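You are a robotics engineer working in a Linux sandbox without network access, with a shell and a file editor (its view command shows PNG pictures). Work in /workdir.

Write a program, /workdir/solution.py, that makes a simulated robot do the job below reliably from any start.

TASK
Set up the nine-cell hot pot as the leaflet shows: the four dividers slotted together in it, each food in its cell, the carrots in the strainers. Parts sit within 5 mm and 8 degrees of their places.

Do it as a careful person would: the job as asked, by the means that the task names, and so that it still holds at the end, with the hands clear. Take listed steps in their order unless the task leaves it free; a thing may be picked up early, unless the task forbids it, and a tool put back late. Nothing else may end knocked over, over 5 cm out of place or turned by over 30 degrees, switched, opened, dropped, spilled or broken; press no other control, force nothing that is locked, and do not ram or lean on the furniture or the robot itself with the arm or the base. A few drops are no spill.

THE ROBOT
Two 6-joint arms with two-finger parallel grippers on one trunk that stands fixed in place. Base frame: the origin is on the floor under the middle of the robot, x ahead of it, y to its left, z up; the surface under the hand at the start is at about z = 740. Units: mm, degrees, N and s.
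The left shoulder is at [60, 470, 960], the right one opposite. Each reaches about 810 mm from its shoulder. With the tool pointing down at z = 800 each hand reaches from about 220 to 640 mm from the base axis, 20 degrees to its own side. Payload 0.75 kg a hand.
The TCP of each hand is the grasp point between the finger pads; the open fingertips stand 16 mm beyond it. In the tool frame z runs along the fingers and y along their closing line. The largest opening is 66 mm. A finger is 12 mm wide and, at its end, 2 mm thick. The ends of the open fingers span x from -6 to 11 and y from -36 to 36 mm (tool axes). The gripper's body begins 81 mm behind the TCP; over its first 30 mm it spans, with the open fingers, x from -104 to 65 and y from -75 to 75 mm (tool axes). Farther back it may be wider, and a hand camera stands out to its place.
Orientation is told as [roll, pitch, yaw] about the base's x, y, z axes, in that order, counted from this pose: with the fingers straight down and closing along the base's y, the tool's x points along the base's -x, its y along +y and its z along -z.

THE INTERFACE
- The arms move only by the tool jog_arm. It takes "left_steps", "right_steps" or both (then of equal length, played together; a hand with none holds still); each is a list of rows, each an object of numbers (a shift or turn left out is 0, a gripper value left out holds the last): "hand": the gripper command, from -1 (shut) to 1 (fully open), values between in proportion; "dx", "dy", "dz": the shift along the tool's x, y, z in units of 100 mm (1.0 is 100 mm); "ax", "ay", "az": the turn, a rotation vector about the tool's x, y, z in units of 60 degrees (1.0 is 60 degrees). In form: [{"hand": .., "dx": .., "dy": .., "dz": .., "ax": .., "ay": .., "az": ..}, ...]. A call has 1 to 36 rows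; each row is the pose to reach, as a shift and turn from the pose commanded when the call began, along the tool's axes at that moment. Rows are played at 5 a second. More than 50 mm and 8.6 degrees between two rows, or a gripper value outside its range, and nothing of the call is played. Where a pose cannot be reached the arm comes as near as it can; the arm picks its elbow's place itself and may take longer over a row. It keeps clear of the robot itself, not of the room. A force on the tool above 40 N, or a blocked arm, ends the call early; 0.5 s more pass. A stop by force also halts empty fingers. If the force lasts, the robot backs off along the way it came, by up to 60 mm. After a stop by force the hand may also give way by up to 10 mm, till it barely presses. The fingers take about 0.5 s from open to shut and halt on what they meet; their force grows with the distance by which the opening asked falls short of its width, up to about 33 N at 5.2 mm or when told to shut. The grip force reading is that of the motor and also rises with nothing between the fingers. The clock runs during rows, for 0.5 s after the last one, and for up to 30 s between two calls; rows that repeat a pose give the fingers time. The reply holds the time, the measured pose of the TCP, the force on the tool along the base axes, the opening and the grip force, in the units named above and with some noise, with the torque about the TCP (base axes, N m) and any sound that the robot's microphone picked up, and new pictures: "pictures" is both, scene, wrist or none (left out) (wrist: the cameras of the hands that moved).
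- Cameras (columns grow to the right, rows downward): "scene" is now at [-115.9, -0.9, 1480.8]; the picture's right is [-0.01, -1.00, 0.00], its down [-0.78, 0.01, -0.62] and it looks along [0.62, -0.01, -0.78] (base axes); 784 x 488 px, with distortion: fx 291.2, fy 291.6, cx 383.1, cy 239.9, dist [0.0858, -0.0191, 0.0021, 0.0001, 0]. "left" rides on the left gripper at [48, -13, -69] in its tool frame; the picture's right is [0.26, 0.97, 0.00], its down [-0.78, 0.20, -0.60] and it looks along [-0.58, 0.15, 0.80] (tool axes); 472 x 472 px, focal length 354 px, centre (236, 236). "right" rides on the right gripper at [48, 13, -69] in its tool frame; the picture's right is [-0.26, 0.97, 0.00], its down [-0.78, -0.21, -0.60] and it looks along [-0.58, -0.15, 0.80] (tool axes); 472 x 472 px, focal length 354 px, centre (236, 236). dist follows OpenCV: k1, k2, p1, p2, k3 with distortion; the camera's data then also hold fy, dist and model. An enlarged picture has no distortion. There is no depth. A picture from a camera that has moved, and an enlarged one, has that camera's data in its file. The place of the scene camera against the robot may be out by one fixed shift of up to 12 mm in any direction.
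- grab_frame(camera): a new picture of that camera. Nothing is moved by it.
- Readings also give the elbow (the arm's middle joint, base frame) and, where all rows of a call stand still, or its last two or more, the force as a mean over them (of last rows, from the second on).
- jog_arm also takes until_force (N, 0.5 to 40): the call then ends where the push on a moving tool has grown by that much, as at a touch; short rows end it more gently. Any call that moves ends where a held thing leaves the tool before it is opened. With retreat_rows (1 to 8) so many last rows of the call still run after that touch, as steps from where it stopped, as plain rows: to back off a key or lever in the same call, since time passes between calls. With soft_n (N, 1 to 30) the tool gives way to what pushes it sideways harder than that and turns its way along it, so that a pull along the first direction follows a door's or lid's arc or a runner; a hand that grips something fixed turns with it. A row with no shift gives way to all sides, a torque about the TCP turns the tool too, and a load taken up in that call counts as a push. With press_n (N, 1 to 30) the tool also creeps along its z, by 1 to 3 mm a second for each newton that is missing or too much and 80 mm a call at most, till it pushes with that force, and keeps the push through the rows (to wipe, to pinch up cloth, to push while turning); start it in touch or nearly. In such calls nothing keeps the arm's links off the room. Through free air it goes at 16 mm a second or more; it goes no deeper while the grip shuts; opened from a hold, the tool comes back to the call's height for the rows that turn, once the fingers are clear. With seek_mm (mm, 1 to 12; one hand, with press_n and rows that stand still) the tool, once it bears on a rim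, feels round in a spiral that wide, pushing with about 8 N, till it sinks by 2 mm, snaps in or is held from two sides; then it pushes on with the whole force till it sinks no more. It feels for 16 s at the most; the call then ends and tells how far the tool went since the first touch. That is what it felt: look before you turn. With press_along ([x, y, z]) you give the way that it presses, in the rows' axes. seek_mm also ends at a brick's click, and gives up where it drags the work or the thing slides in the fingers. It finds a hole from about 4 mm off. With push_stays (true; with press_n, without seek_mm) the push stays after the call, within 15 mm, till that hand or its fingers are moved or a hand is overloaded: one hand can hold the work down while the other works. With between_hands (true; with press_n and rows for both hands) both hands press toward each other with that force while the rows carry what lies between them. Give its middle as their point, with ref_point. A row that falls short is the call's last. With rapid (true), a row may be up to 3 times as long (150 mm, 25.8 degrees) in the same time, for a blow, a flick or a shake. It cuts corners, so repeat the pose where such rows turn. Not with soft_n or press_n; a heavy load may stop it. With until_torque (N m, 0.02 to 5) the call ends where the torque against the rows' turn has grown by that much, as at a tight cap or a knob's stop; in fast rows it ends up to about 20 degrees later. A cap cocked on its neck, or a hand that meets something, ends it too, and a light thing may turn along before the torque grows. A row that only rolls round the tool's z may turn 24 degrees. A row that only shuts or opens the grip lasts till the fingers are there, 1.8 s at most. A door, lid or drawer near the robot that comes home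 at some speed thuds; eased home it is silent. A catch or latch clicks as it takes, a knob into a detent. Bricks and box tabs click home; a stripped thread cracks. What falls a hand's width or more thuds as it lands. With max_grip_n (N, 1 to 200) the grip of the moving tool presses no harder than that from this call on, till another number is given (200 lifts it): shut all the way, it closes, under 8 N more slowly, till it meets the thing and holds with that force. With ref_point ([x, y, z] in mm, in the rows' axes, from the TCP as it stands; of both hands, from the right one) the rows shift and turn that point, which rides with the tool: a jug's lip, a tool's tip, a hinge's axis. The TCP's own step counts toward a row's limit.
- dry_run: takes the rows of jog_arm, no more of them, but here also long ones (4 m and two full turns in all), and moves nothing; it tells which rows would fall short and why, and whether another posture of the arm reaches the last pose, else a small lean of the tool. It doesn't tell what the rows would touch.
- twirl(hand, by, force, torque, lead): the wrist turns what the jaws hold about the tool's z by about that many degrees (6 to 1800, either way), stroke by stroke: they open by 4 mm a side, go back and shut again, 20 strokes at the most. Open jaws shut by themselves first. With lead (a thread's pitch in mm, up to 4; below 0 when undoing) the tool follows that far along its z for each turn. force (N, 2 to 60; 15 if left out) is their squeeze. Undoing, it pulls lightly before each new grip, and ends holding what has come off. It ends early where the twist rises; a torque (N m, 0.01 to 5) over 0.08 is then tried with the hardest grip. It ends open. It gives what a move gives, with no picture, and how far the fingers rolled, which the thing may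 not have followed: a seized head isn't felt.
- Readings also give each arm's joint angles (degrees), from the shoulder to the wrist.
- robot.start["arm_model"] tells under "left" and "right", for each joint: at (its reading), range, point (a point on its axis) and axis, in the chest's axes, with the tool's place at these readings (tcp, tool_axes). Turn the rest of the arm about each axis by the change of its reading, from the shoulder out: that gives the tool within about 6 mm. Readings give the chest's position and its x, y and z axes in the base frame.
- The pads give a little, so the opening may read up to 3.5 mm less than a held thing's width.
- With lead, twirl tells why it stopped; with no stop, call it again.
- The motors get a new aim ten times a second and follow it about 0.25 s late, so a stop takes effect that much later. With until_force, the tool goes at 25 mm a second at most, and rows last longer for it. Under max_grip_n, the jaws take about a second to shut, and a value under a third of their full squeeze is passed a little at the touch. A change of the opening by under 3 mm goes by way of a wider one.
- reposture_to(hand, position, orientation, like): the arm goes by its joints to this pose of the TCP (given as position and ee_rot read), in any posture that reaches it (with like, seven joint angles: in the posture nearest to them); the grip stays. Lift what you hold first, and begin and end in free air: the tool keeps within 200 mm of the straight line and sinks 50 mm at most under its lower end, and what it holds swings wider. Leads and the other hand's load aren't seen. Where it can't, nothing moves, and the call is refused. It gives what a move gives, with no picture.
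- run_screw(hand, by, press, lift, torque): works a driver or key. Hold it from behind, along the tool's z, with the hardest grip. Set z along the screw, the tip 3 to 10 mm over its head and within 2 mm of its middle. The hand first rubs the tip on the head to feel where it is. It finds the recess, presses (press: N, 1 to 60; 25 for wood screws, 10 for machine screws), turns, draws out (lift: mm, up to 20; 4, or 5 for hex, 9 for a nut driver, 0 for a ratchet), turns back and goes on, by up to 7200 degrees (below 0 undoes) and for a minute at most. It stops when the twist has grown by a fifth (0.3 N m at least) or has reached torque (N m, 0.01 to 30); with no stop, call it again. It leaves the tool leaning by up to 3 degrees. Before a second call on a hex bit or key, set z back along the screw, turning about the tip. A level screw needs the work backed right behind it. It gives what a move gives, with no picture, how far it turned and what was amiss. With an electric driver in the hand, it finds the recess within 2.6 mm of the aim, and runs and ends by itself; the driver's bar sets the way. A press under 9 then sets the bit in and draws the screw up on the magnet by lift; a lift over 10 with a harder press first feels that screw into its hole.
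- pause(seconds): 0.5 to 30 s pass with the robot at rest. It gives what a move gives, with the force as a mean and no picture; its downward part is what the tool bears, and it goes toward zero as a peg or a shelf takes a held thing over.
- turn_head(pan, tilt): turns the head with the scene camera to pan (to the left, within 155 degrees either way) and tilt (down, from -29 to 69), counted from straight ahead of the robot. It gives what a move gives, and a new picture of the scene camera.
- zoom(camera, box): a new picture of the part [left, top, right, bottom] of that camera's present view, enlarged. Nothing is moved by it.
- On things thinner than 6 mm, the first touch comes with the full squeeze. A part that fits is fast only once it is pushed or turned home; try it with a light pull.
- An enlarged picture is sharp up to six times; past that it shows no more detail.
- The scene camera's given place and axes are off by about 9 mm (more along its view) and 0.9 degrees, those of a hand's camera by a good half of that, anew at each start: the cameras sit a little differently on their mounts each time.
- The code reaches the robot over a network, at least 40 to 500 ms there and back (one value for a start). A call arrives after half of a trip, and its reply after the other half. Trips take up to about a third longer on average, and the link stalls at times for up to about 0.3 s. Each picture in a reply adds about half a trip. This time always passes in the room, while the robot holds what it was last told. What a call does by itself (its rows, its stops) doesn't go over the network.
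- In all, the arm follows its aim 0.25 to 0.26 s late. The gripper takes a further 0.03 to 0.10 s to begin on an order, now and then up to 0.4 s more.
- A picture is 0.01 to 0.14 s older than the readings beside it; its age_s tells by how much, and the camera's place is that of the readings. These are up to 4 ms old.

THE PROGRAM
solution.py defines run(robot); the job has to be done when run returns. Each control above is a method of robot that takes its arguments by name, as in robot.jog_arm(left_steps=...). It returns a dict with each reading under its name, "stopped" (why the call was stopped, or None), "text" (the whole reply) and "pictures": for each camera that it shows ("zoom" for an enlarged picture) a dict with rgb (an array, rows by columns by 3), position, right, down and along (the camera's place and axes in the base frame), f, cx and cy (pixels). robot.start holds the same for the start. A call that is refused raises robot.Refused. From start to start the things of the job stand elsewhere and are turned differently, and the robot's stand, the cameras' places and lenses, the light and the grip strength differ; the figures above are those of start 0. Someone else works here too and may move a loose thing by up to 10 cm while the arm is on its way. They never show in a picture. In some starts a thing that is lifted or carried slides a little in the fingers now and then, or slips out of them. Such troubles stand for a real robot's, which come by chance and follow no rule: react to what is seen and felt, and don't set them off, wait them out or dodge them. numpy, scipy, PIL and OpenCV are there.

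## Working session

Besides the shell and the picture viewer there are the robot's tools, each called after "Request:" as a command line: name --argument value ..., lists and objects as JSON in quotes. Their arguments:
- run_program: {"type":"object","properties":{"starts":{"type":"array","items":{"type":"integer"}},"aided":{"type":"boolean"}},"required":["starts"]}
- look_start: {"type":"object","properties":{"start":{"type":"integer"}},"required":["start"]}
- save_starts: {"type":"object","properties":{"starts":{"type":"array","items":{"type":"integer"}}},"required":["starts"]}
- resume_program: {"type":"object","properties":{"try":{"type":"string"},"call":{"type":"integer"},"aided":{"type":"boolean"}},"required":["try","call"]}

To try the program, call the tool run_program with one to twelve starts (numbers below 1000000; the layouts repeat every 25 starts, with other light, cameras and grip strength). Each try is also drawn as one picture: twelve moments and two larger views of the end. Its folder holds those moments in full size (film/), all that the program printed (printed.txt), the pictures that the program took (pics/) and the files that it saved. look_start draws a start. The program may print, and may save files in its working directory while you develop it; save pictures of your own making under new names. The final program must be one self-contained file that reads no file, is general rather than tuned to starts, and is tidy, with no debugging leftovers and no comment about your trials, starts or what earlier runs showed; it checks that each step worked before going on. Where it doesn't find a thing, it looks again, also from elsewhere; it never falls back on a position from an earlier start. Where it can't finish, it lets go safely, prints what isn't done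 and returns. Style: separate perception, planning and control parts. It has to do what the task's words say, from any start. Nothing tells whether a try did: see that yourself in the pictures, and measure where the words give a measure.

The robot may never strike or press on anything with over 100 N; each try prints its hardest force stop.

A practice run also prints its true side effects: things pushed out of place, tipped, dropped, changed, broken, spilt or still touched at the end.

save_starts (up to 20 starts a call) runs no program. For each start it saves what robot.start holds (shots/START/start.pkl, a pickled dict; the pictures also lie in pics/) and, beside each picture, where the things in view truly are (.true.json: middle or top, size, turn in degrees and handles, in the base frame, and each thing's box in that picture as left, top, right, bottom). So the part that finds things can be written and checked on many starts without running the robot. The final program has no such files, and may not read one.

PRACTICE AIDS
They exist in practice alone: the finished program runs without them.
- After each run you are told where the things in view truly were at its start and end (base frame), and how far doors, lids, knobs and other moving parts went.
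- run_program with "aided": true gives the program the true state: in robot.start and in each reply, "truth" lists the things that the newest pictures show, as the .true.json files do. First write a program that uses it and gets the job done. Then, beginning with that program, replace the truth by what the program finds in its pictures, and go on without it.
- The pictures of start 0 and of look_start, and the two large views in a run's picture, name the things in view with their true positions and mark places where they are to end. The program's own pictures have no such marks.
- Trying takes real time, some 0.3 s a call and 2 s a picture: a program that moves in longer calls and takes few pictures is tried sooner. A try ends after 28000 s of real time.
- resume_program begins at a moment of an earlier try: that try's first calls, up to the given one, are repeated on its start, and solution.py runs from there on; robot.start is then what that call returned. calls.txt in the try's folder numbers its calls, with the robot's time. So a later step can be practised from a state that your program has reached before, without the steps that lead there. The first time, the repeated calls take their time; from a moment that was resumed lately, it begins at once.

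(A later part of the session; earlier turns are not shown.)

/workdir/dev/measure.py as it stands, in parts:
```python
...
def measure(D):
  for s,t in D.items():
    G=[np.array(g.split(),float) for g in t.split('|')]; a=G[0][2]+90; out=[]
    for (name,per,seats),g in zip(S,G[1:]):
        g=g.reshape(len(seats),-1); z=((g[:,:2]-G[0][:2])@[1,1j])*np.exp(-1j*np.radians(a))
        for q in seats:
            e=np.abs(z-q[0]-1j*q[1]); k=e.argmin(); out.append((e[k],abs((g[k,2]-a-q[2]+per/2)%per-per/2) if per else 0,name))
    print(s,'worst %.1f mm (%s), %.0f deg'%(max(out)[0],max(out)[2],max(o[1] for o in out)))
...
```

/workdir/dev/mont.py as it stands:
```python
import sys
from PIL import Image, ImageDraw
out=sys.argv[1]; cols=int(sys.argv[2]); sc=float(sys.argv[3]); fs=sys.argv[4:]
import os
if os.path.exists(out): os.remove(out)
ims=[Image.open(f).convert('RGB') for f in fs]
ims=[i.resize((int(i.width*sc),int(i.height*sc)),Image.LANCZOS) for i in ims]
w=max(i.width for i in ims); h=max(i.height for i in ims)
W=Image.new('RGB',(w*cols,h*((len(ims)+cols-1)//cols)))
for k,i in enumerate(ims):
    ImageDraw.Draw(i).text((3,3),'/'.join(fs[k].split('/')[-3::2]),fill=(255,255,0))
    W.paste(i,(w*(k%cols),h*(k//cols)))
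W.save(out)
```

View /tmp/m.png

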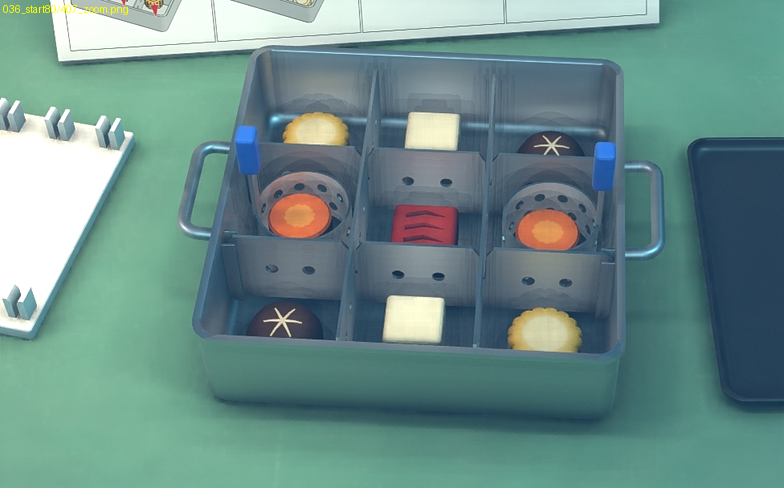

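Request:
run_program --starts '[83,84,85,86,87,88,89,90,91,92,93,94]'

```text
start 83: the program ran to its end; ended at 941 s after 347 calls; force stops 0; side effects: none; picture: runs/039_start83/film.png
truly, at the start (base frame, mm): square pot middle [535.0, 33.0, 772.0], turned -88.0 degrees; slotted divider middle [537.0, 349.0, 777.0], turned 5.0 degrees; slotted divider middle [543.0, 279.0, 777.0], turned 5.0 degrees; slotted divider middle [540.0, 314.0, 777.0], turned 5.0 degrees; slotted divider middle [546.0, 245.0, 777.0], turned 5.0 degrees; strainer middle [714.0, -199.0, 790.0], turned -64.0 degrees; strainer middle [742.0, -295.0, 790.0], turned -104.0 degrees; corn round middle [454.0, -192.0, 756.0], turned -101.0 degrees; corn round middle [519.0, -337.0, 756.0], turned -91.0 degrees; tofu cube middle [525.0, -195.0, 761.0], turned -95.0 degrees; tofu cube middle [593.0, -269.0, 761.0], turned -87.0 degrees; shiitake mushroom middle [451.0, -263.0, 756.0], turned -99.0 degrees; shiitake mushroom middle [590.0, -340.0, 756.0], turned -85.0 degrees; carrot round middle [448.0, -334.0, 756.0], turned -97.0 degrees; carrot round middle [596.0, -199.0, 756.0], turned -89.0 degrees; soup base block middle [522.0, -266.0, 757.0], turned -93.0 degrees
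truly, at the end (base frame, mm): square pot middle [531.0, 33.0, 772.0], turned -88.0 degrees; slotted divider middle [568.0, 35.0, 771.0], turned -88.0 degrees; slotted divider middle [494.0, 32.0, 771.0], turned -88.0 degrees; slotted divider middle [533.0, -4.0, 771.0], turned 2.0 degrees; slotted divider middle [530.0, 71.0, 771.0], turned 2.0 degrees; strainer middle [529.0, 111.0, 794.0], turned 92.0 degrees; strainer middle [534.0, -47.0, 794.0], turned -87.0 degrees; corn round middle [605.0, 112.0, 756.0], turned -97.0 degrees; corn round middle [460.0, -46.0, 756.0], turned -86.0 degrees; tofu cube middle [607.0, 35.0, 761.0], turned -88.0 degrees; tofu cube middle [456.0, 30.0, 761.0], turned -88.0 degrees; shiitake mushroom middle [454.0, 107.0, 756.0], turned -88.0 degrees; shiitake mushroom middle [610.0, -40.0, 756.0], turned -88.0 degrees; carrot round middle [535.0, -44.0, 760.0], turned -91.0 degrees; carrot round middle [529.0, 109.0, 760.0], turned -84.0 degrees; soup base block middle [532.0, 33.0, 757.0], turned -88.0 degrees
The hot pot is set up.

start 84: the program ran to its end; ended at 923 s after 363 calls; force stops 0; side effects: none; picture: runs/039_start84/film.png
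truly, at the start (base frame, mm): square pot middle [542.0, 33.0, 772.0], turned -92.0 degrees; slotted divider middle [567.0, 353.0, 777.0], turned -19.0 degrees; slotted divider middle [545.0, 286.0, 777.0], turned -19.0 degrees; slotted divider middle [556.0, 319.0, 777.0], turned -19.0 degrees; slotted divider middle [533.0, 253.0, 777.0], turned -19.0 degrees; strainer middle [700.0, -202.0, 790.0], turned -80.0 degrees; strainer middle [720.0, -289.0, 790.0], turned -92.0 degrees; corn round middle [460.0, -167.0, 756.0], turned -99.0 degrees; corn round middle [529.0, -310.0, 756.0], turned -89.0 degrees; tofu cube middle [531.0, -168.0, 761.0], turned -93.0 degrees; tofu cube middle [601.0, -240.0, 761.0], turned -85.0 degrees; shiitake mushroom middle [459.0, -238.0, 756.0], turned -97.0 degrees; shiitake mushroom middle [600.0, -311.0, 756.0], turned -83.0 degrees; carrot round middle [458.0, -309.0, 756.0], turned -95.0 degrees; carrot round middle [602.0, -169.0, 756.0], turned -87.0 degrees; soup base block middle [530.0, -239.0, 757.0], turned -91.0 degrees
truly, at the end (base frame, mm): square pot middle [537.0, 32.0, 772.0], turned -92.0 degrees; slotted divider middle [499.0, 34.0, 771.0], turned -92.0 degrees; slotted divider middle [575.0, 32.0, 771.0], turned -92.0 degrees; slotted divider middle [534.0, -6.0, 771.0], turned -1.0 degrees; slotted divider middle [539.0, 71.0, 771.0], turned -3.0 degrees; strainer middle [533.0, -45.0, 794.0], turned -92.0 degrees; strainer middle [539.0, 111.0, 794.0], turned 88.0 degrees; corn round middle [617.0, 106.0, 756.0], turned -101.0 degrees; corn round middle [459.0, -41.0, 756.0], turned -90.0 degrees; tofu cube middle [614.0, 30.0, 761.0], turned -92.0 degrees; tofu cube middle [461.0, 35.0, 761.0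], turned -93.0 degrees; shiitake mushroom middle [465.0, 111.0, 756.0], turned -2.0 degrees; shiitake mushroom middle [610.0, -46.0, 756.0], turned -92.0 degrees; carrot round middle [539.0, 109.0, 760.0], turned -82.0 degrees; carrot round middle [535.0, -48.0, 760.0], turned 168.0 degrees; soup base block middle [538.0, 32.0, 757.0], turned -92.0 degrees
Looking again, as the upper divider does not stand where it was left.
The hot pot is set up.

start 85: the program ran to its end; ended at 972 s after 372 calls; force stops 0; side effects: none; picture: runs/039_start85/film.png
truly, at the start (base frame, mm): square pot middle [568.0, 24.0, 772.0], turned -86.0 degrees; slotted divider middle [541.0, 353.0, 777.0], turned 26.0 degrees; slotted divider middle [571.0, 290.0, 777.0], turned 26.0 degrees; slotted divider middle [556.0, 321.0, 777.0], turned 26.0 degrees; slotted divider middle [586.0, 258.0, 777.0], turned 26.0 degrees; strainer middle [700.0, -208.0, 790.0], turned -84.0 degrees; strainer middle [720.0, -315.0, 790.0], turned -93.0 degrees; corn round middle [380.0, -182.0, 756.0], turned -99.0 degrees; corn round middle [448.0, -325.0, 756.0], turned -89.0 degrees; tofu cube middle [451.0, -183.0, 761.0], turned -93.0 degrees; tofu cube middle [521.0, -256.0, 761.0], turned -85.0 degrees; shiitake mushroom middle [379.0, -253.0, 756.0], turned -97.0 degrees; shiitake mushroom middle [519.0, -327.0, 756.0], turned -83.0 degrees; carrot round middle [377.0, -324.0, 756.0], turned -95.0 degrees; carrot round middle [522.0, -185.0, 756.0], turned -87.0 degrees; soup base block middle [450.0, -254.0, 757.0], turned -91.0 degrees
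truly, at the end (base frame, mm): square pot middle [565.0, 24.0, 772.0], turned -86.0 degrees; slotted divider middle [602.0, 26.0, 771.0], turned -86.0 degrees; slotted divider middle [526.0, 21.0, 771.0], turned -86.0 degrees; slotted divider middle [567.0, -15.0, 771.0], turned 3.0 degrees; slotted divider middle [562.0, 61.0, 771.0], turned 4.0 degrees; strainer middle [570.0, -53.0, 794.0], turned -85.0 degrees; strainer middle [558.0, 100.0, 794.0], turned 94.0 degrees; corn round middle [495.0, -57.0, 756.0], turned -94.0 degrees; corn round middle [636.0, 106.0, 756.0], turned -84.0 degrees; tofu cube middle [489.0, 19.0, 761.0], turned -86.0 degrees; tofu cube middle [639.0, 29.0, 761.0], turned -86.0 degrees; shiitake mushroom middle [484.0, 96.0, 756.0], turned -86.0 degrees; shiitake mushroom middle [646.0, -47.0, 756.0], turned -87.0 degrees; carrot round middle [570.0, -51.0, 760.0], turned -91.0 degrees; carrot round middle [560.0, 99.0, 760.0], turned -82.0 degrees; soup base block middle [564.0, 22.0, 757.0], turned -86.0 degrees
Looking again, as the upper divider does not stand where it was left.
Looking again, as the upper divider does not stand where it was left.
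The hot pot is set up.

start 86: the program ran to its end; ended at 844 s after 367 calls; force stops 0; side effects: none; picture: runs/039_start86/film.png
truly, at the start (base frame, mm): square pot middle [581.0, 26.0, 772.0], turned -94.0 degrees; slotted divider middle [511.0, 350.0, 777.0], turned 30.0 degrees; slotted divider middle [547.0, 290.0, 777.0], turned 30.0 degrees; slotted divider middle [529.0, 320.0, 777.0], turned 30.0 degrees; slotted divider middle [564.0, 259.0, 777.0], turned 30.0 degrees; strainer middle [699.0, -211.0, 790.0], turned -100.0 degrees; strainer middle [689.0, -337.0, 790.0], turned -98.0 degrees; corn round middle [433.0, -184.0, 756.0], turned -97.0 degrees; corn round middle [506.0, -325.0, 756.0], turned -87.0 degrees; tofu cube middle [504.0, -183.0, 761.0], turned -91.0 degrees; tofu cube middle [576.0, -253.0, 761.0], turned -83.0 degrees; shiitake mushroom middle [434.0, -255.0, 756.0], turned -95.0 degrees; shiitake mushroom middle [577.0, -324.0, 756.0], turned -81.0 degrees; carrot round middle [435.0, -326.0, 756.0], turned -93.0 degrees; carrot round middle [575.0, -182.0, 756.0], turned -85.0 degrees; soup base block middle [505.0, -254.0, 757.0], turned -89.0 degrees
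truly, at the end (base frame, mm): square pot middle [577.0, 24.0, 772.0], turned -95.0 degrees; slotted divider middle [614.0, 22.0, 771.0], turned -95.0 degrees; slotted divider middle [538.0, 28.0, 771.0], turned -95.0 degrees; slotted divider middle [572.0, -13.0, 771.0], turned -5.0 degrees; slotted divider middle [580.0, 62.0, 771.0], turned -5.0 degrees; strainer middle [573.0, -54.0, 794.0], turned -95.0 degrees; strainer middle [582.0, 103.0, 794.0], turned 86.0 degrees; corn round middle [660.0, 94.0, 756.0], turned -103.0 degrees; corn round middle [496.0, -44.0, 756.0], turned -93.0 degrees; tofu cube middle [501.0, 31.0, 761.0], turned -94.0 degrees; tofu cube middle [652.0, 19.0, 761.0], turned -95.0 degrees; shiitake mushroom middle [506.0, 107.0, 756.0], turned -95.0 degrees; shiitake mushroom middle [647.0, -57.0, 756.0], turned -95.0 degrees; carrot round middle [572.0, -50.0, 760.0], turned -98.0 degrees; carrot round middle [583.0, 100.0, 760.0], turned -84.0 degrees; soup base block middle [577.0, 24.0, 757.0], turned -95.0 degrees
Looking again, as the mushroom is not where it was.
The hot pot is set up.

start 87: the program ran to its end; ended at 819 s after 360 calls; force stops 0; side effects: none; picture: runs/039_start87/film.png
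truly, at the start (base frame, mm): square pot middle [536.0, 17.0, 772.0], turned -88.0 degrees; slotted divider middle [575.0, 333.0, 777.0], turned 3.0 degrees; slotted divider middle [579.0, 263.0, 777.0], turned 3.0 degrees; slotted divider middle [577.0, 298.0, 777.0], turned 3.0 degrees; slotted divider middle [581.0, 228.0, 777.0], turned 3.0 degrees; strainer middle [713.0, -210.0, 790.0], turned -101.0 degrees; strainer middle [732.0, -298.0, 790.0], turned -95.0 degrees; corn round middle [437.0, -196.0, 756.0], turned -94.0 degrees; corn round middle [518.0, -332.0, 756.0], turned -84.0 degrees; tofu cube middle [507.0, -191.0, 761.0], turned -88.0 degrees; tofu cube middle [583.0, -257.0, 761.0], turned -80.0 degrees; shiitake mushroom middle [442.0, -267.0, 756.0], turned -92.0 degrees; shiitake mushroom middle [589.0, -327.0, 756.0], turned -78.0 degrees; carrot round middle [447.0, -338.0, 756.0], turned -90.0 degrees; carrot round middle [578.0, -186.0, 756.0], turned -82.0 degrees; soup base block middle [513.0, -262.0, 757.0], turned -86.0 degrees
truly, at the end (base frame, mm): square pot middle [531.0, 16.0, 772.0], turned -88.0 degrees; slotted divider middle [569.0, 17.0, 771.0], turned -88.0 degrees; slotted divider middle [493.0, 15.0, 771.0], turned -88.0 degrees; slotted divider middle [531.0, -22.0, 771.0], turned 1.0 degrees; slotted divider middle [530.0, 53.0, 771.0], turned 1.0 degrees; strainer middle [533.0, -63.0, 794.0], turned -88.0 degrees; strainer middle [529.0, 95.0, 794.0], turned 89.0 degrees; corn round middle [604.0, 94.0, 756.0], turned -96.0 degrees; corn round middle [458.0, -61.0, 756.0], turned -86.0 degrees; tofu cube middle [606.0, 18.0, 761.0], turned -88.0 degrees; tofu cube middle [455.0, 13.0, 761.0], turned -88.0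 degrees; shiitake mushroom middle [452.0, 90.0, 756.0], turned -88.0 degrees; shiitake mushroom middle [610.0, -57.0, 756.0], turned -88.0 degrees; carrot round middle [535.0, -59.0, 760.0], turned -92.0 degrees; carrot round middle [529.0, 91.0, 760.0], turned -69.0 degrees; soup base block middle [530.0, 16.0, 757.0], turned -88.0 degrees
The hot pot is set up.

start 88: the program ran to its end; ended at 925 s after 343 calls; force stops 0; side effects: none; picture: runs/039_start88/film.png
truly, at the start (base frame, mm): square pot middle [542.0, 22.0, 772.0], turned -89.0 degrees; slotted divider middle [493.0, 347.0, 777.0], turned 20.0 degrees; slotted divider middle [517.0, 281.0, 777.0], turned 20.0 degrees; slotted divider middle [505.0, 314.0, 777.0], turned 20.0 degrees; slotted divider middle [529.0, 248.0, 777.0], turned 20.0 degrees; strainer middle [729.0, -175.0, 790.0], turned -87.0 degrees; strainer middle [687.0, -320.0, 790.0], turned -73.0 degrees; corn round middle [416.0, -191.0, 756.0], turned -96.0 degrees; corn round middle [492.0, -331.0, 756.0], turned -86.0 degrees; tofu cube middle [487.0, -189.0, 761.0], turned -90.0 degrees; tofu cube middle [560.0, -257.0, 761.0], turned -82.0 degrees; shiitake mushroom middle [418.0, -262.0, 756.0], turned -94.0 degrees; shiitake mushroom middle [563.0, -328.0, 756.0], turned -80.0 degrees; carrot round middle [421.0, -333.0, 756.0], turned -92.0 degrees; carrot round middle [558.0, -186.0, 756.0], turned -84.0 degrees; soup base block middle [489.0, -260.0, 757.0], turned -88.0 degrees
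truly, at the end (base frame, mm): square pot middle [537.0, 22.0, 772.0], turned -89.0 degrees; slotted divider middle [574.0, 23.0, 771.0], turned -89.0 degrees; slotted divider middle [498.0, 22.0, 771.0], turned -89.0 degrees; slotted divider middle [537.0, -15.0, 771.0], turned 2.0 degrees; slotted divider middle [535.0, 59.0, 771.0], turned 1.0 degrees; strainer middle [538.0, -54.0, 794.0], turned -89.0 degrees; strainer middle [534.0, 103.0, 794.0], turned 91.0 degrees; corn round middle [611.0, 99.0, 756.0], turned -98.0 degrees; corn round middle [462.0, -54.0, 756.0], turned -87.0 degrees; tofu cube middle [462.0, 22.0, 761.0], turned -89.0 degrees; tofu cube middle [612.0, 25.0, 761.0], turned -89.0 degrees; shiitake mushroom middle [460.0, 98.0, 756.0], turned -89.0 degrees; shiitake mushroom middle [614.0, -52.0, 756.0], turned -89.0 degrees; carrot round middle [537.0, -52.0, 760.0], turned -93.0 degrees; carrot round middle [535.0, 100.0, 760.0], turned -85.0 degrees; soup base block middle [535.0, 22.0, 757.0], turned -89.0 degrees
The hot pot is set up.

start 89: the program ran to its end; ended at 908 s after 362 calls; force stops 0; side effects: none; picture: runs/039_start89/film.png
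truly, at the start (base frame, mm): square pot middle [540.0, 18.0, 772.0], turned -89.0 degrees; slotted divider middle [530.0, 327.0, 777.0], turned 12.0 degrees; slotted divider middle [544.0, 259.0, 777.0], turned 12.0 degrees; slotted divider middle [537.0, 293.0, 777.0], turned 12.0 degrees; slotted divider middle [552.0, 225.0, 777.0], turned 12.0 degrees; strainer middle [713.0, -192.0, 790.0], turned -101.0 degrees; strainer middle [711.0, -299.0, 790.0], turned -76.0 degrees; corn round middle [448.0, -182.0, 756.0], turned -98.0 degrees; corn round middle [518.0, -324.0, 756.0], turned -88.0 degrees; tofu cube middle [519.0, -182.0, 761.0], turned -92.0 degrees; tofu cube middle [590.0, -254.0, 761.0], turned -84.0 degrees; shiitake mushroom middle [448.0, -253.0, 756.0], turned -96.0 degrees; shiitake mushroom middle [589.0, -325.0, 756.0], turned -82.0 degrees; carrot round middle [447.0, -324.0, 756.0], turned -94.0 degrees; carrot round middle [590.0, -183.0, 756.0], turned -86.0 degrees; soup base block middle [519.0, -253.0, 757.0], turned -90.0 degrees
truly, at the end (base frame, mm): square pot middle [535.0, 18.0, 772.0], turned -89.0 degrees; slotted divider middle [572.0, 20.0, 771.0], turned 91.0 degrees; slotted divider middle [496.0, 18.0, 771.0], turned -89.0 degrees; slotted divider middle [535.0, -19.0, 771.0], turned 1.0 degrees; slotted divider middle [534.0, 57.0, 771.0], turned 1.0 degrees; strainer middle [539.0, -60.0, 794.0], turned -89.0 degrees; strainer middle [534.0, 96.0, 794.0], turned 92.0 degrees; corn round middle [609.0, 95.0, 756.0], turned -97.0 degrees; corn round middle [461.0, -60.0, 756.0], turned -87.0 degrees; tofu cube middle [459.0, 16.0, 761.0], turned -89.0 degrees; tofu cube middle [611.0, 19.0, 761.0], turned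 -89.0 degrees; shiitake mushroom middle [458.0, 94.0, 756.0], turned -89.0 degrees; shiitake mushroom middle [611.0, -57.0, 756.0], turned -90.0 degrees; carrot round middle [538.0, -58.0, 760.0], turned -93.0 degrees; carrot round middle [533.0, 93.0, 760.0], turned -85.0 degrees; soup base block middle [536.0, 18.0, 757.0], turned -89.0 degrees
Looking again, as the lower divider does not go down.
The hot pot is set up.

start 90: the program ran to its end; ended at 822 s after 350 calls; force stops 0; side effects: none; picture: runs/039_start90/film.png
truly, at the start (base frame, mm): square pot middle [520.0, 23.0, 772.0], turned -91.0 degrees; slotted divider middle [576.0, 338.0, 777.0], turned -30.0 degrees; slotted divider middle [541.0, 277.0, 777.0], turned -30.0 degrees; slotted divider middle [558.0, 308.0, 777.0], turned -30.0 degrees; slotted divider middle [524.0, 247.0, 777.0], turned -30.0 degrees; strainer middle [752.0, -208.0, 790.0], turned -65.0 degrees; strainer middle [701.0, -325.0, 790.0], turned -71.0 degrees; corn round middle [434.0, -203.0, 756.0], turned -98.0 degrees; corn round middle [505.0, -345.0, 756.0], turned -88.0 degrees; tofu cube middle [505.0, -203.0, 761.0], turned -92.0 degrees; tofu cube middle [576.0, -274.0, 761.0], turned -84.0 degrees; shiitake mushroom middle [434.0, -274.0, 756.0], turned -96.0 degrees; shiitake mushroom middle [576.0, -345.0, 756.0], turned -82.0 degrees; carrot round middle [434.0, -345.0, 756.0], turned -94.0 degrees; carrot round middle [576.0, -203.0, 756.0], turned -86.0 degrees; soup base block middle [505.0, -274.0, 757.0], turned -90.0 degrees
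truly, at the end (base frame, mm): square pot middle [515.0, 23.0, 772.0], turned -91.0 degrees; slotted divider middle [476.0, 23.0, 771.0], turned -91.0 degrees; slotted divider middle [553.0, 23.0, 771.0], turned -91.0 degrees; slotted divider middle [514.0, 62.0, 771.0], turned 0.0 degrees; slotted divider middle [514.0, -15.0, 771.0], turned 1.0 degrees; strainer middle [514.0, -55.0, 794.0], turned -90.0 degrees; strainer middle [516.0, 101.0, 794.0], turned 90.0 degrees; corn round middle [592.0, 97.0, 756.0], turned -99.0 degrees; corn round middle [439.0, -52.0, 756.0], turned -89.0 degrees; tofu cube middle [438.0, 23.0, 761.0], turned -90.0 degrees; tofu cube middle [589.0, 22.0, 761.0], turned -90.0 degrees; shiitake mushroom middle [441.0, 97.0, 756.0], turned -90.0 degrees; shiitake mushroom middle [590.0, -53.0, 756.0], turned -90.0 degrees; carrot round middle [513.0, -53.0, 760.0], turned -95.0 degrees; carrot round middle [516.0, 102.0, 760.0], turned -71.0 degrees; soup base block middle [515.0, 23.0, 757.0], turned -91.0 degrees
The hot pot is set up.

start 91: the program ran to its end; ended at 994 s after 382 calls; force stops 0; side effects: none; picture: runs/039_start91/film.png
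truly, at the start (base frame, mm): square pot middle [584.0, 19.0, 772.0], turned -93.0 degrees; slotted divider middle [513.0, 340.0, 777.0], turned 12.0 degrees; slotted divider middle [527.0, 271.0, 777.0], turned 12.0 degrees; slotted divider middle [520.0, 306.0, 777.0], turned 12.0 degrees; slotted divider middle [534.0, 237.0, 777.0], turned 12.0 degrees; strainer middle [713.0, -194.0, 790.0], turned -104.0 degrees; strainer middle [685.0, -350.0, 790.0], turned -89.0 degrees; corn round middle [461.0, -183.0, 756.0], turned -100.0 degrees; corn round middle [528.0, -327.0, 756.0], turned -90.0 degrees; tofu cube middle [532.0, -185.0, 761.0], turned -94.0 degrees; tofu cube middle [601.0, -258.0, 761.0], turned -86.0 degrees; shiitake mushroom middle [459.0, -254.0, 756.0], turned -98.0 degrees; shiitake mushroom middle [599.0, -329.0, 756.0], turned -84.0 degrees; carrot round middle [457.0, -325.0, 756.0], turned -96.0 degrees; carrot round middle [603.0, -188.0, 756.0], turned -88.0 degrees; soup base block middle [530.0, -256.0, 757.0], turned -92.0 degrees
truly, at the end (base frame, mm): square pot middle [581.0, 19.0, 772.0], turned -93.0 degrees; slotted divider middle [618.0, 18.0, 771.0], turned -93.0 degrees; slotted divider middle [543.0, 22.0, 771.0], turned -93.0 degrees; slotted divider middle [578.0, -18.0, 771.0], turned -3.0 degrees; slotted divider middle [582.0, 58.0, 771.0], turned -3.0 degrees; strainer middle [578.0, -60.0, 794.0], turned -92.0 degrees; strainer middle [584.0, 97.0, 794.0], turned 87.0 degrees; corn round middle [661.0, 91.0, 756.0], turned -101.0 degrees; corn round middle [502.0, -54.0, 756.0], turned -91.0 degrees; tofu cube middle [656.0, 15.0, 761.0], turned -93.0 degrees; tofu cube middle [505.0, 23.0, 761.0],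 turned -93.0 degrees; shiitake mushroom middle [511.0, 100.0, 756.0], turned -93.0 degrees; shiitake mushroom middle [653.0, -60.0, 756.0], turned -94.0 degrees; carrot round middle [577.0, -55.0, 760.0], turned -96.0 degrees; carrot round middle [586.0, 96.0, 760.0], turned -72.0 degrees; soup base block middle [581.0, 18.0, 757.0], turned -93.0 degrees
Looking again, as the carrot is not where it was.
The hot pot is set up.

start 92: the program ran to its end; ended at 880 s after 354 calls; force stops 0; side effects: none; picture: runs/039_start92/film.png
truly, at the start (base frame, mm): square pot middle [564.0, 22.0, 772.0], turned -89.0 degrees; slotted divider middle [548.0, 319.0, 777.0], turned -8.0 degrees; slotted divider middle [538.0, 250.0, 777.0], turned -8.0 degrees; slotted divider middle [543.0, 284.0, 777.0], turned -8.0 degrees; slotted divider middle [533.0, 215.0, 777.0], turned -8.0 degrees; strainer middle [699.0, -207.0, 790.0], turned -89.0 degrees; strainer middle [711.0, -338.0, 790.0], turned -105.0 degrees; corn round middle [455.0, -186.0, 756.0], turned -104.0 degrees; corn round middle [510.0, -335.0, 756.0], turned -94.0 degrees; tofu cube middle [525.0, -194.0, 761.0], turned -98.0 degrees; tofu cube middle [588.0, -272.0, 761.0], turned -90.0 degrees; shiitake mushroom middle [447.0, -257.0, 756.0], turned -102.0 degrees; shiitake mushroom middle [580.0, -343.0, 756.0], turned -88.0 degrees; carrot round middle [439.0, -328.0, 756.0], turned -100.0 degrees; carrot round middle [596.0, -202.0, 756.0], turned -92.0 degrees; soup base block middle [517.0, -265.0, 757.0], turned -96.0 degrees
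truly, at the end (base frame, mm): square pot middle [559.0, 22.0, 772.0], turned -89.0 degrees; slotted divider middle [596.0, 23.0, 771.0], turned -89.0 degrees; slotted divider middle [521.0, 22.0, 771.0], turned -89.0 degrees; slotted divider middle [559.0, -15.0, 771.0], turned 0.0 degrees; slotted divider middle [558.0, 62.0, 771.0], turned 1.0 degrees; strainer middle [561.0, -56.0, 794.0], turned -89.0 degrees; strainer middle [555.0, 102.0, 794.0], turned 90.0 degrees; corn round middle [635.0, 100.0, 756.0], turned -97.0 degrees; corn round middle [484.0, -56.0, 756.0], turned -87.0 degrees; tofu cube middle [483.0, 22.0, 761.0], turned -89.0 degrees; tofu cube middle [635.0, 23.0, 761.0], turned -89.0 degrees; shiitake mushroom middle [482.0, 96.0, 756.0], turned -89.0 degrees; shiitake mushroom middle [636.0, -52.0, 756.0], turned -89.0 degrees; carrot round middle [561.0, -53.0, 760.0], turned -93.0 degrees; carrot round middle [556.0, 99.0, 760.0], turned -86.0 degrees; soup base block middle [560.0, 22.0, 757.0], turned -89.0 degrees
The hot pot is set up.

start 93: the program ran to its end; ended at 1055 s after 389 calls; force stops 0; side effects: none; picture: runs/039_start93/film.png
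truly, at the start (base frame, mm): square pot middle [539.0, 15.0, 772.0], turned -89.0 degrees; slotted divider middle [476.0, 348.0, 777.0], turned 2.0 degrees; slotted divider middle [478.0, 278.0, 777.0], turned 2.0 degrees; slotted divider middle [477.0, 313.0, 777.0], turned 2.0 degrees; slotted divider middle [479.0, 243.0, 777.0], turned 2.0 degrees; strainer middle [748.0, -214.0, 790.0], turned -75.0 degrees; strainer middle [687.0, -330.0, 790.0], turned -84.0 degrees; corn round middle [459.0, -191.0, 756.0], turned -100.0 degrees; corn round middle [526.0, -335.0, 756.0], turned -90.0 degrees; tofu cube middle [530.0, -193.0, 761.0], turned -94.0 degrees; tofu cube middle [599.0, -267.0, 761.0], turned -86.0 degrees; shiitake mushroom middle [457.0, -262.0, 756.0], turned -98.0 degrees; shiitake mushroom middle [597.0, -337.0, 756.0], turned -84.0 degrees; carrot round middle [455.0, -333.0, 756.0], turned -96.0 degrees; carrot round middle [601.0, -196.0, 756.0], turned -88.0 degrees; soup base block middle [528.0, -264.0, 757.0], turned -92.0 degrees
truly, at the end (base frame, mm): square pot middle [534.0, 14.0, 772.0], turned -90.0 degrees; slotted divider middle [571.0, 14.0, 771.0], turned -90.0 degrees; slotted divider middle [495.0, 13.0, 771.0], turned -90.0 degrees; slotted divider middle [534.0, -24.0, 771.0], turned 0.0 degrees; slotted divider middle [534.0, 53.0, 771.0], turned 0.0 degrees; strainer middle [534.0, -65.0, 794.0], turned -90.0 degrees; strainer middle [532.0, 91.0, 794.0], turned 91.0 degrees; corn round middle [610.0, 90.0, 756.0], turned -99.0 degrees; corn round middle [459.0, -63.0, 756.0], turned -87.0 degrees; tofu cube middle [460.0, 16.0, 761.0], turned -89.0 degrees; tofu cube middle [610.0, 15.0, 761.0], turned -89.0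 degrees; shiitake mushroom middle [458.0, 87.0, 756.0], turned -89.0 degrees; shiitake mushroom middle [610.0, -62.0, 756.0], turned -89.0 degrees; carrot round middle [533.0, 89.0, 760.0], turned -94.0 degrees; carrot round middle [536.0, -61.0, 760.0], turned -175.0 degrees; soup base block middle [535.0, 14.0, 757.0], turned -90.0 degrees
Looking again, as the fingers do not get around the strainer.
The hot pot is set up.

start 94: the program ran to its end; ended at 867 s after 378 calls; force stops 0; side effects: none; picture: runs/039_start94/film.png
truly, at the start (base frame, mm): square pot middle [546.0, 20.0, 772.0], turned -89.0 degrees; slotted divider middle [573.0, 362.0, 777.0], turned -7.0 degrees; slotted divider middle [564.0, 293.0, 777.0], turned -7.0 degrees; slotted divider middle [569.0, 328.0, 777.0], turned -7.0 degrees; slotted divider middle [560.0, 258.0, 777.0], turned -7.0 degrees; strainer middle [734.0, -205.0, 790.0], turned -106.0 degrees; strainer middle [719.0, -335.0, 790.0], turned -126.0 degrees; corn round middle [451.0, -186.0, 756.0], turned -102.0 degrees; corn round middle [513.0, -333.0, 756.0], turned -92.0 degrees; tofu cube middle [522.0, -191.0, 761.0], turned -96.0 degrees; tofu cube middle [588.0, -266.0, 761.0], turned -88.0 degrees; shiitake mushroom middle [446.0, -257.0, 756.0], turned -100.0 degrees; shiitake mushroom middle [584.0, -337.0, 756.0], turned -86.0 degrees; carrot round middle [442.0, -328.0, 756.0], turned -98.0 degrees; carrot round middle [593.0, -195.0, 756.0], turned -90.0 degrees; soup base block middle [517.0, -262.0, 757.0], turned -94.0 degrees
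truly, at the end (base frame, mm): square pot middle [541.0, 19.0, 772.0], turned -90.0 degrees; slotted divider middle [578.0, 20.0, 771.0], turned -90.0 degrees; slotted divider middle [503.0, 20.0, 771.0], turned -90.0 degrees; slotted divider middle [541.0, -18.0, 771.0], turned 0.0 degrees; slotted divider middle [540.0, 59.0, 771.0], turned 0.0 degrees; strainer middle [542.0, -60.0, 794.0], turned -89.0 degrees; strainer middle [540.0, 98.0, 794.0], turned 90.0 degrees; corn round middle [616.0, 95.0, 756.0], turned -98.0 degrees; corn round middle [465.0, -58.0, 756.0], turned -87.0 degrees; tofu cube middle [617.0, 19.0, 761.0], turned -90.0 degrees; tofu cube middle [465.0, 19.0, 761.0], turned -90.0 degrees; shiitake mushroom middle [465.0, 96.0, 756.0], turned -89.0 degrees; shiitake mushroom middle [617.0, -55.0, 756.0], turned -90.0 degrees; carrot round middle [542.0, -56.0, 760.0], turned -94.0 degrees; carrot round middle [540.0, 96.0, 760.0], turned -65.0 degrees; soup base block middle [541.0, 19.0, 757.0], turned -90.0 degrees
Looking again, as the lower divider is not in the fingers.
The hot pot is set up.
```

```bash
cd /workdir/dev; python - <<'E'
from measure import measure
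measure({83:"531 33 -88|568 35 -88 494 32 -88 533 -4 2 530 71 2|529 111 92 534 -47 -87|605 112 460 -46|607 35 -88 456 30 -88|454 107 610 -40|535 -44 529 109|532 33 -88",
84:"537 32 -92|499 34 -92 575 32 -92 534 -6 -1 539 71 -3|533 -45 -92 539 111 88|617 106 459 -41|614 30 -92 461 35 -93|465 111 610 -46|539 109 535 -48|538 32 -92",
85:"565 24 -86|602 26 -86 526 21 -86 567 -15 3 562 61 4|570 -53 -85 558 100 94|495 -57 636 106|489 19 -86 639 29 -86|484 96 646 -47|570 -51 560 99|564 22 -86",
86:"577 24 -95|614 22 -95 538 28 -95 572 -13 -5 580 62 -5|573 -54 -95 582 103 86|660 94 496 -44|501 31 -94 652 19 -95|506 107 647 -57|572 -50 583 100|577 24 -95",
87:"531 16 -88|569 17 -88 493 15 -88 531 -22 1 530 53 1|533 -63 -88 529 95 89|604 94 458 -61|606 18 -88 455 13 -88|452 90 610 -57|535 -59 529 91|530 16 -88",
88:"537 22 -89|574 23 -89 498 22 -89 537 -15 2 535 59 1|538 -54 -89 534 103 91|611 99 462 -54|462 22 -89 612 25 -89|460 98 614 -52|537 -52 535 100|535 22 -89",
89:"535 18 -89|572 20 91 496 18 -89 535 -19 1 534 57 1|539 -60 -89 534 96 92|609 95 461 -60|459 16 -89 611 19 -89|458 94 611 -57|538 -58 533 93|536 18 -89",
90:"515 23 -91|476 23 -91 553 23 -91 514 62 0 514 -15 1|514 -55 -90 516 101 90|592 97 439 -52|438 23 -90 589 22 -90|441 97 590 -53|513 -53 516 102|515 23 -91",
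91:"581 19 -93|618 18 -93 543 22 -93 578 -18 -3 582 58 -3|578 -60 -92 584 97 87|661 91 502 -54|656 15 -93 505 23 -93|511 100 653 -60|577 -55 586 96|581 18 -93",
92:"559 22 -89|596 23 -89 521 22 -89 559 -15 0 558 62 1|561 -56 -89 555 102 90|635 100 484 -56|483 22 -89 635 23 -89|482 96 636 -52|561 -53 556 99|560 22 -89",
93:"534 14 -90|571 14 -90 495 13 -90 534 -24 0 534 53 0|534 -65 -90 532 91 91|610 90 459 -63|460 16 -89 610 15 -89|458 87 610 -62|533 89 536 -61|535 14 -90",
94:"541 19 -90|578 20 -90 503 20 -90 541 -18 0 540 59 0|542 -60 -89 540 98 90|616 95 465 -58|617 19 -90 465 19 -90|465 96 617 -55|542 -56 540 96|541 19 -90"})
E
cd ..; python dev/mont.py /tmp/m.png 4 0.42 $(for s in 83 84 85 86 87 88 89 90 91 92 93 94; do ls runs/039_start$s/pics/*zoom.png | tail -3 | head -1; done); cmp solution.py runs/039_start94/solution.py && cmp solution.py final_v3.py && echo same; python dev/lint.py; grep -n "#" solution.py | grep -v "# ===="
```

```text
83 worst 2.3 mm (corn), 1 deg
84 worst 4.1 mm (carrot), 1 deg
85 worst 2.8 mm (strainer), 1 deg
86 worst 2.8 mm (strainer), 1 deg
87 worst 1.7 mm (carrot), 3 deg
88 worst 3.0 mm (strainer), 1 deg
89 worst 2.7 mm (strainer), 1 deg
90 worst 3.4 mm (mushroom), 2 deg
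91 worst 2.2 mm (mushroom), 1 deg
92 worst 3.0 mm (strainer), 1 deg
93 worst 3.0 mm (mushroom), 1 deg
94 worst 2.2 mm (divider), 1 deg
same
undefined set()
long Counter({120: 14})
['            print(f"Looking again, as {trouble}.")', '    print("Not done: " + "; ".join(undone) + "." if undone else "The hot pot is set up.")']
20:# Geometry
178:# Perception: shapes of the parts
432:# Perception: fitting shapes to pictures
654:# Perception: first guesses from colour and outline
749:# Perception: first guesses for a part that has fallen and may lie any way up
860:# Perception: where the cameras and the hands truly are
962:# Perception: what is known of the table
1081:# Perception: looking
1425:# Planning: the leaflet's layout
1501:# Planning: keeping clear
1615:# Planning: grasps and moves
1619:LEAST_SLACK, SPARE_SLACK = 3.0, 8.0  # a goal is chosen with reach to spare, as the part may shift in the fingers
1844:# Planning: parts that have fallen
1974:# Planning: sliding the pot
2011:# Control: moving soft arms with friction
2264:# Control: picking up, setting down and sliding, each checked as it goes
2270:OVERRUN = 70.0  # about how far a hand travels on after it has lost its part
2395:            with contextlib.suppress(Trouble):  # the new grip may draw the part out of the old one
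2532:# The job
```

View /tmp/m.png

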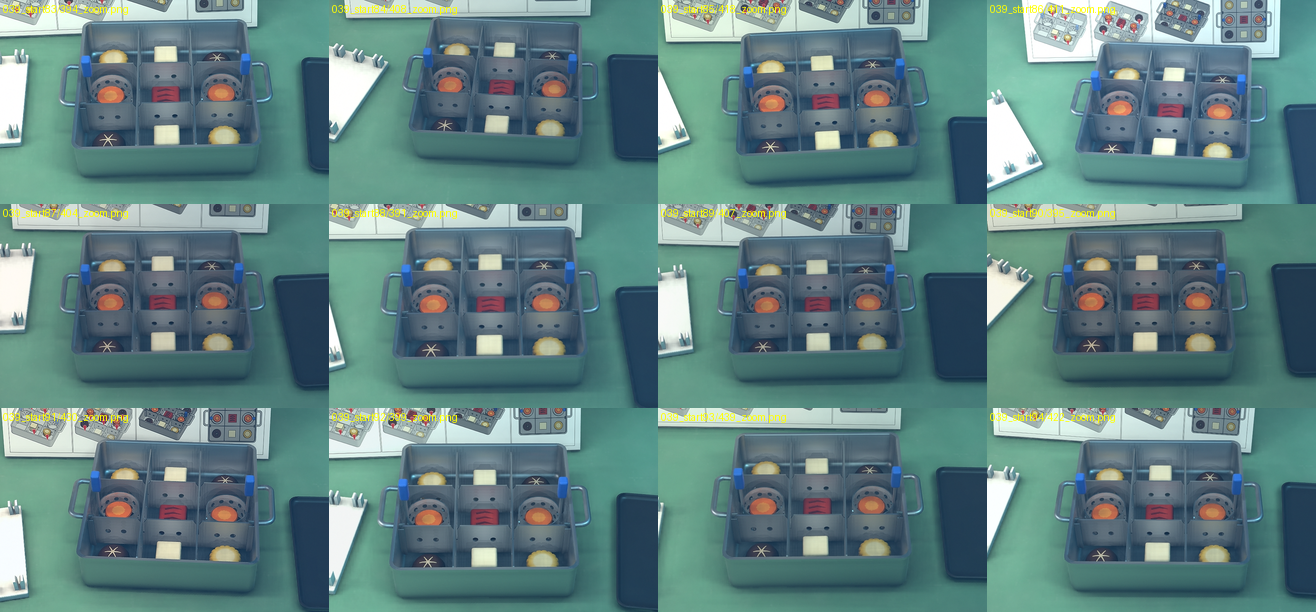

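```bash
cd /workdir && cmp solution.py final_v3.py && echo same && python3 -m py_compile solution.py && echo compiles && wc -l solution.py
```

```text
same
compiles
2711 solution.py
```

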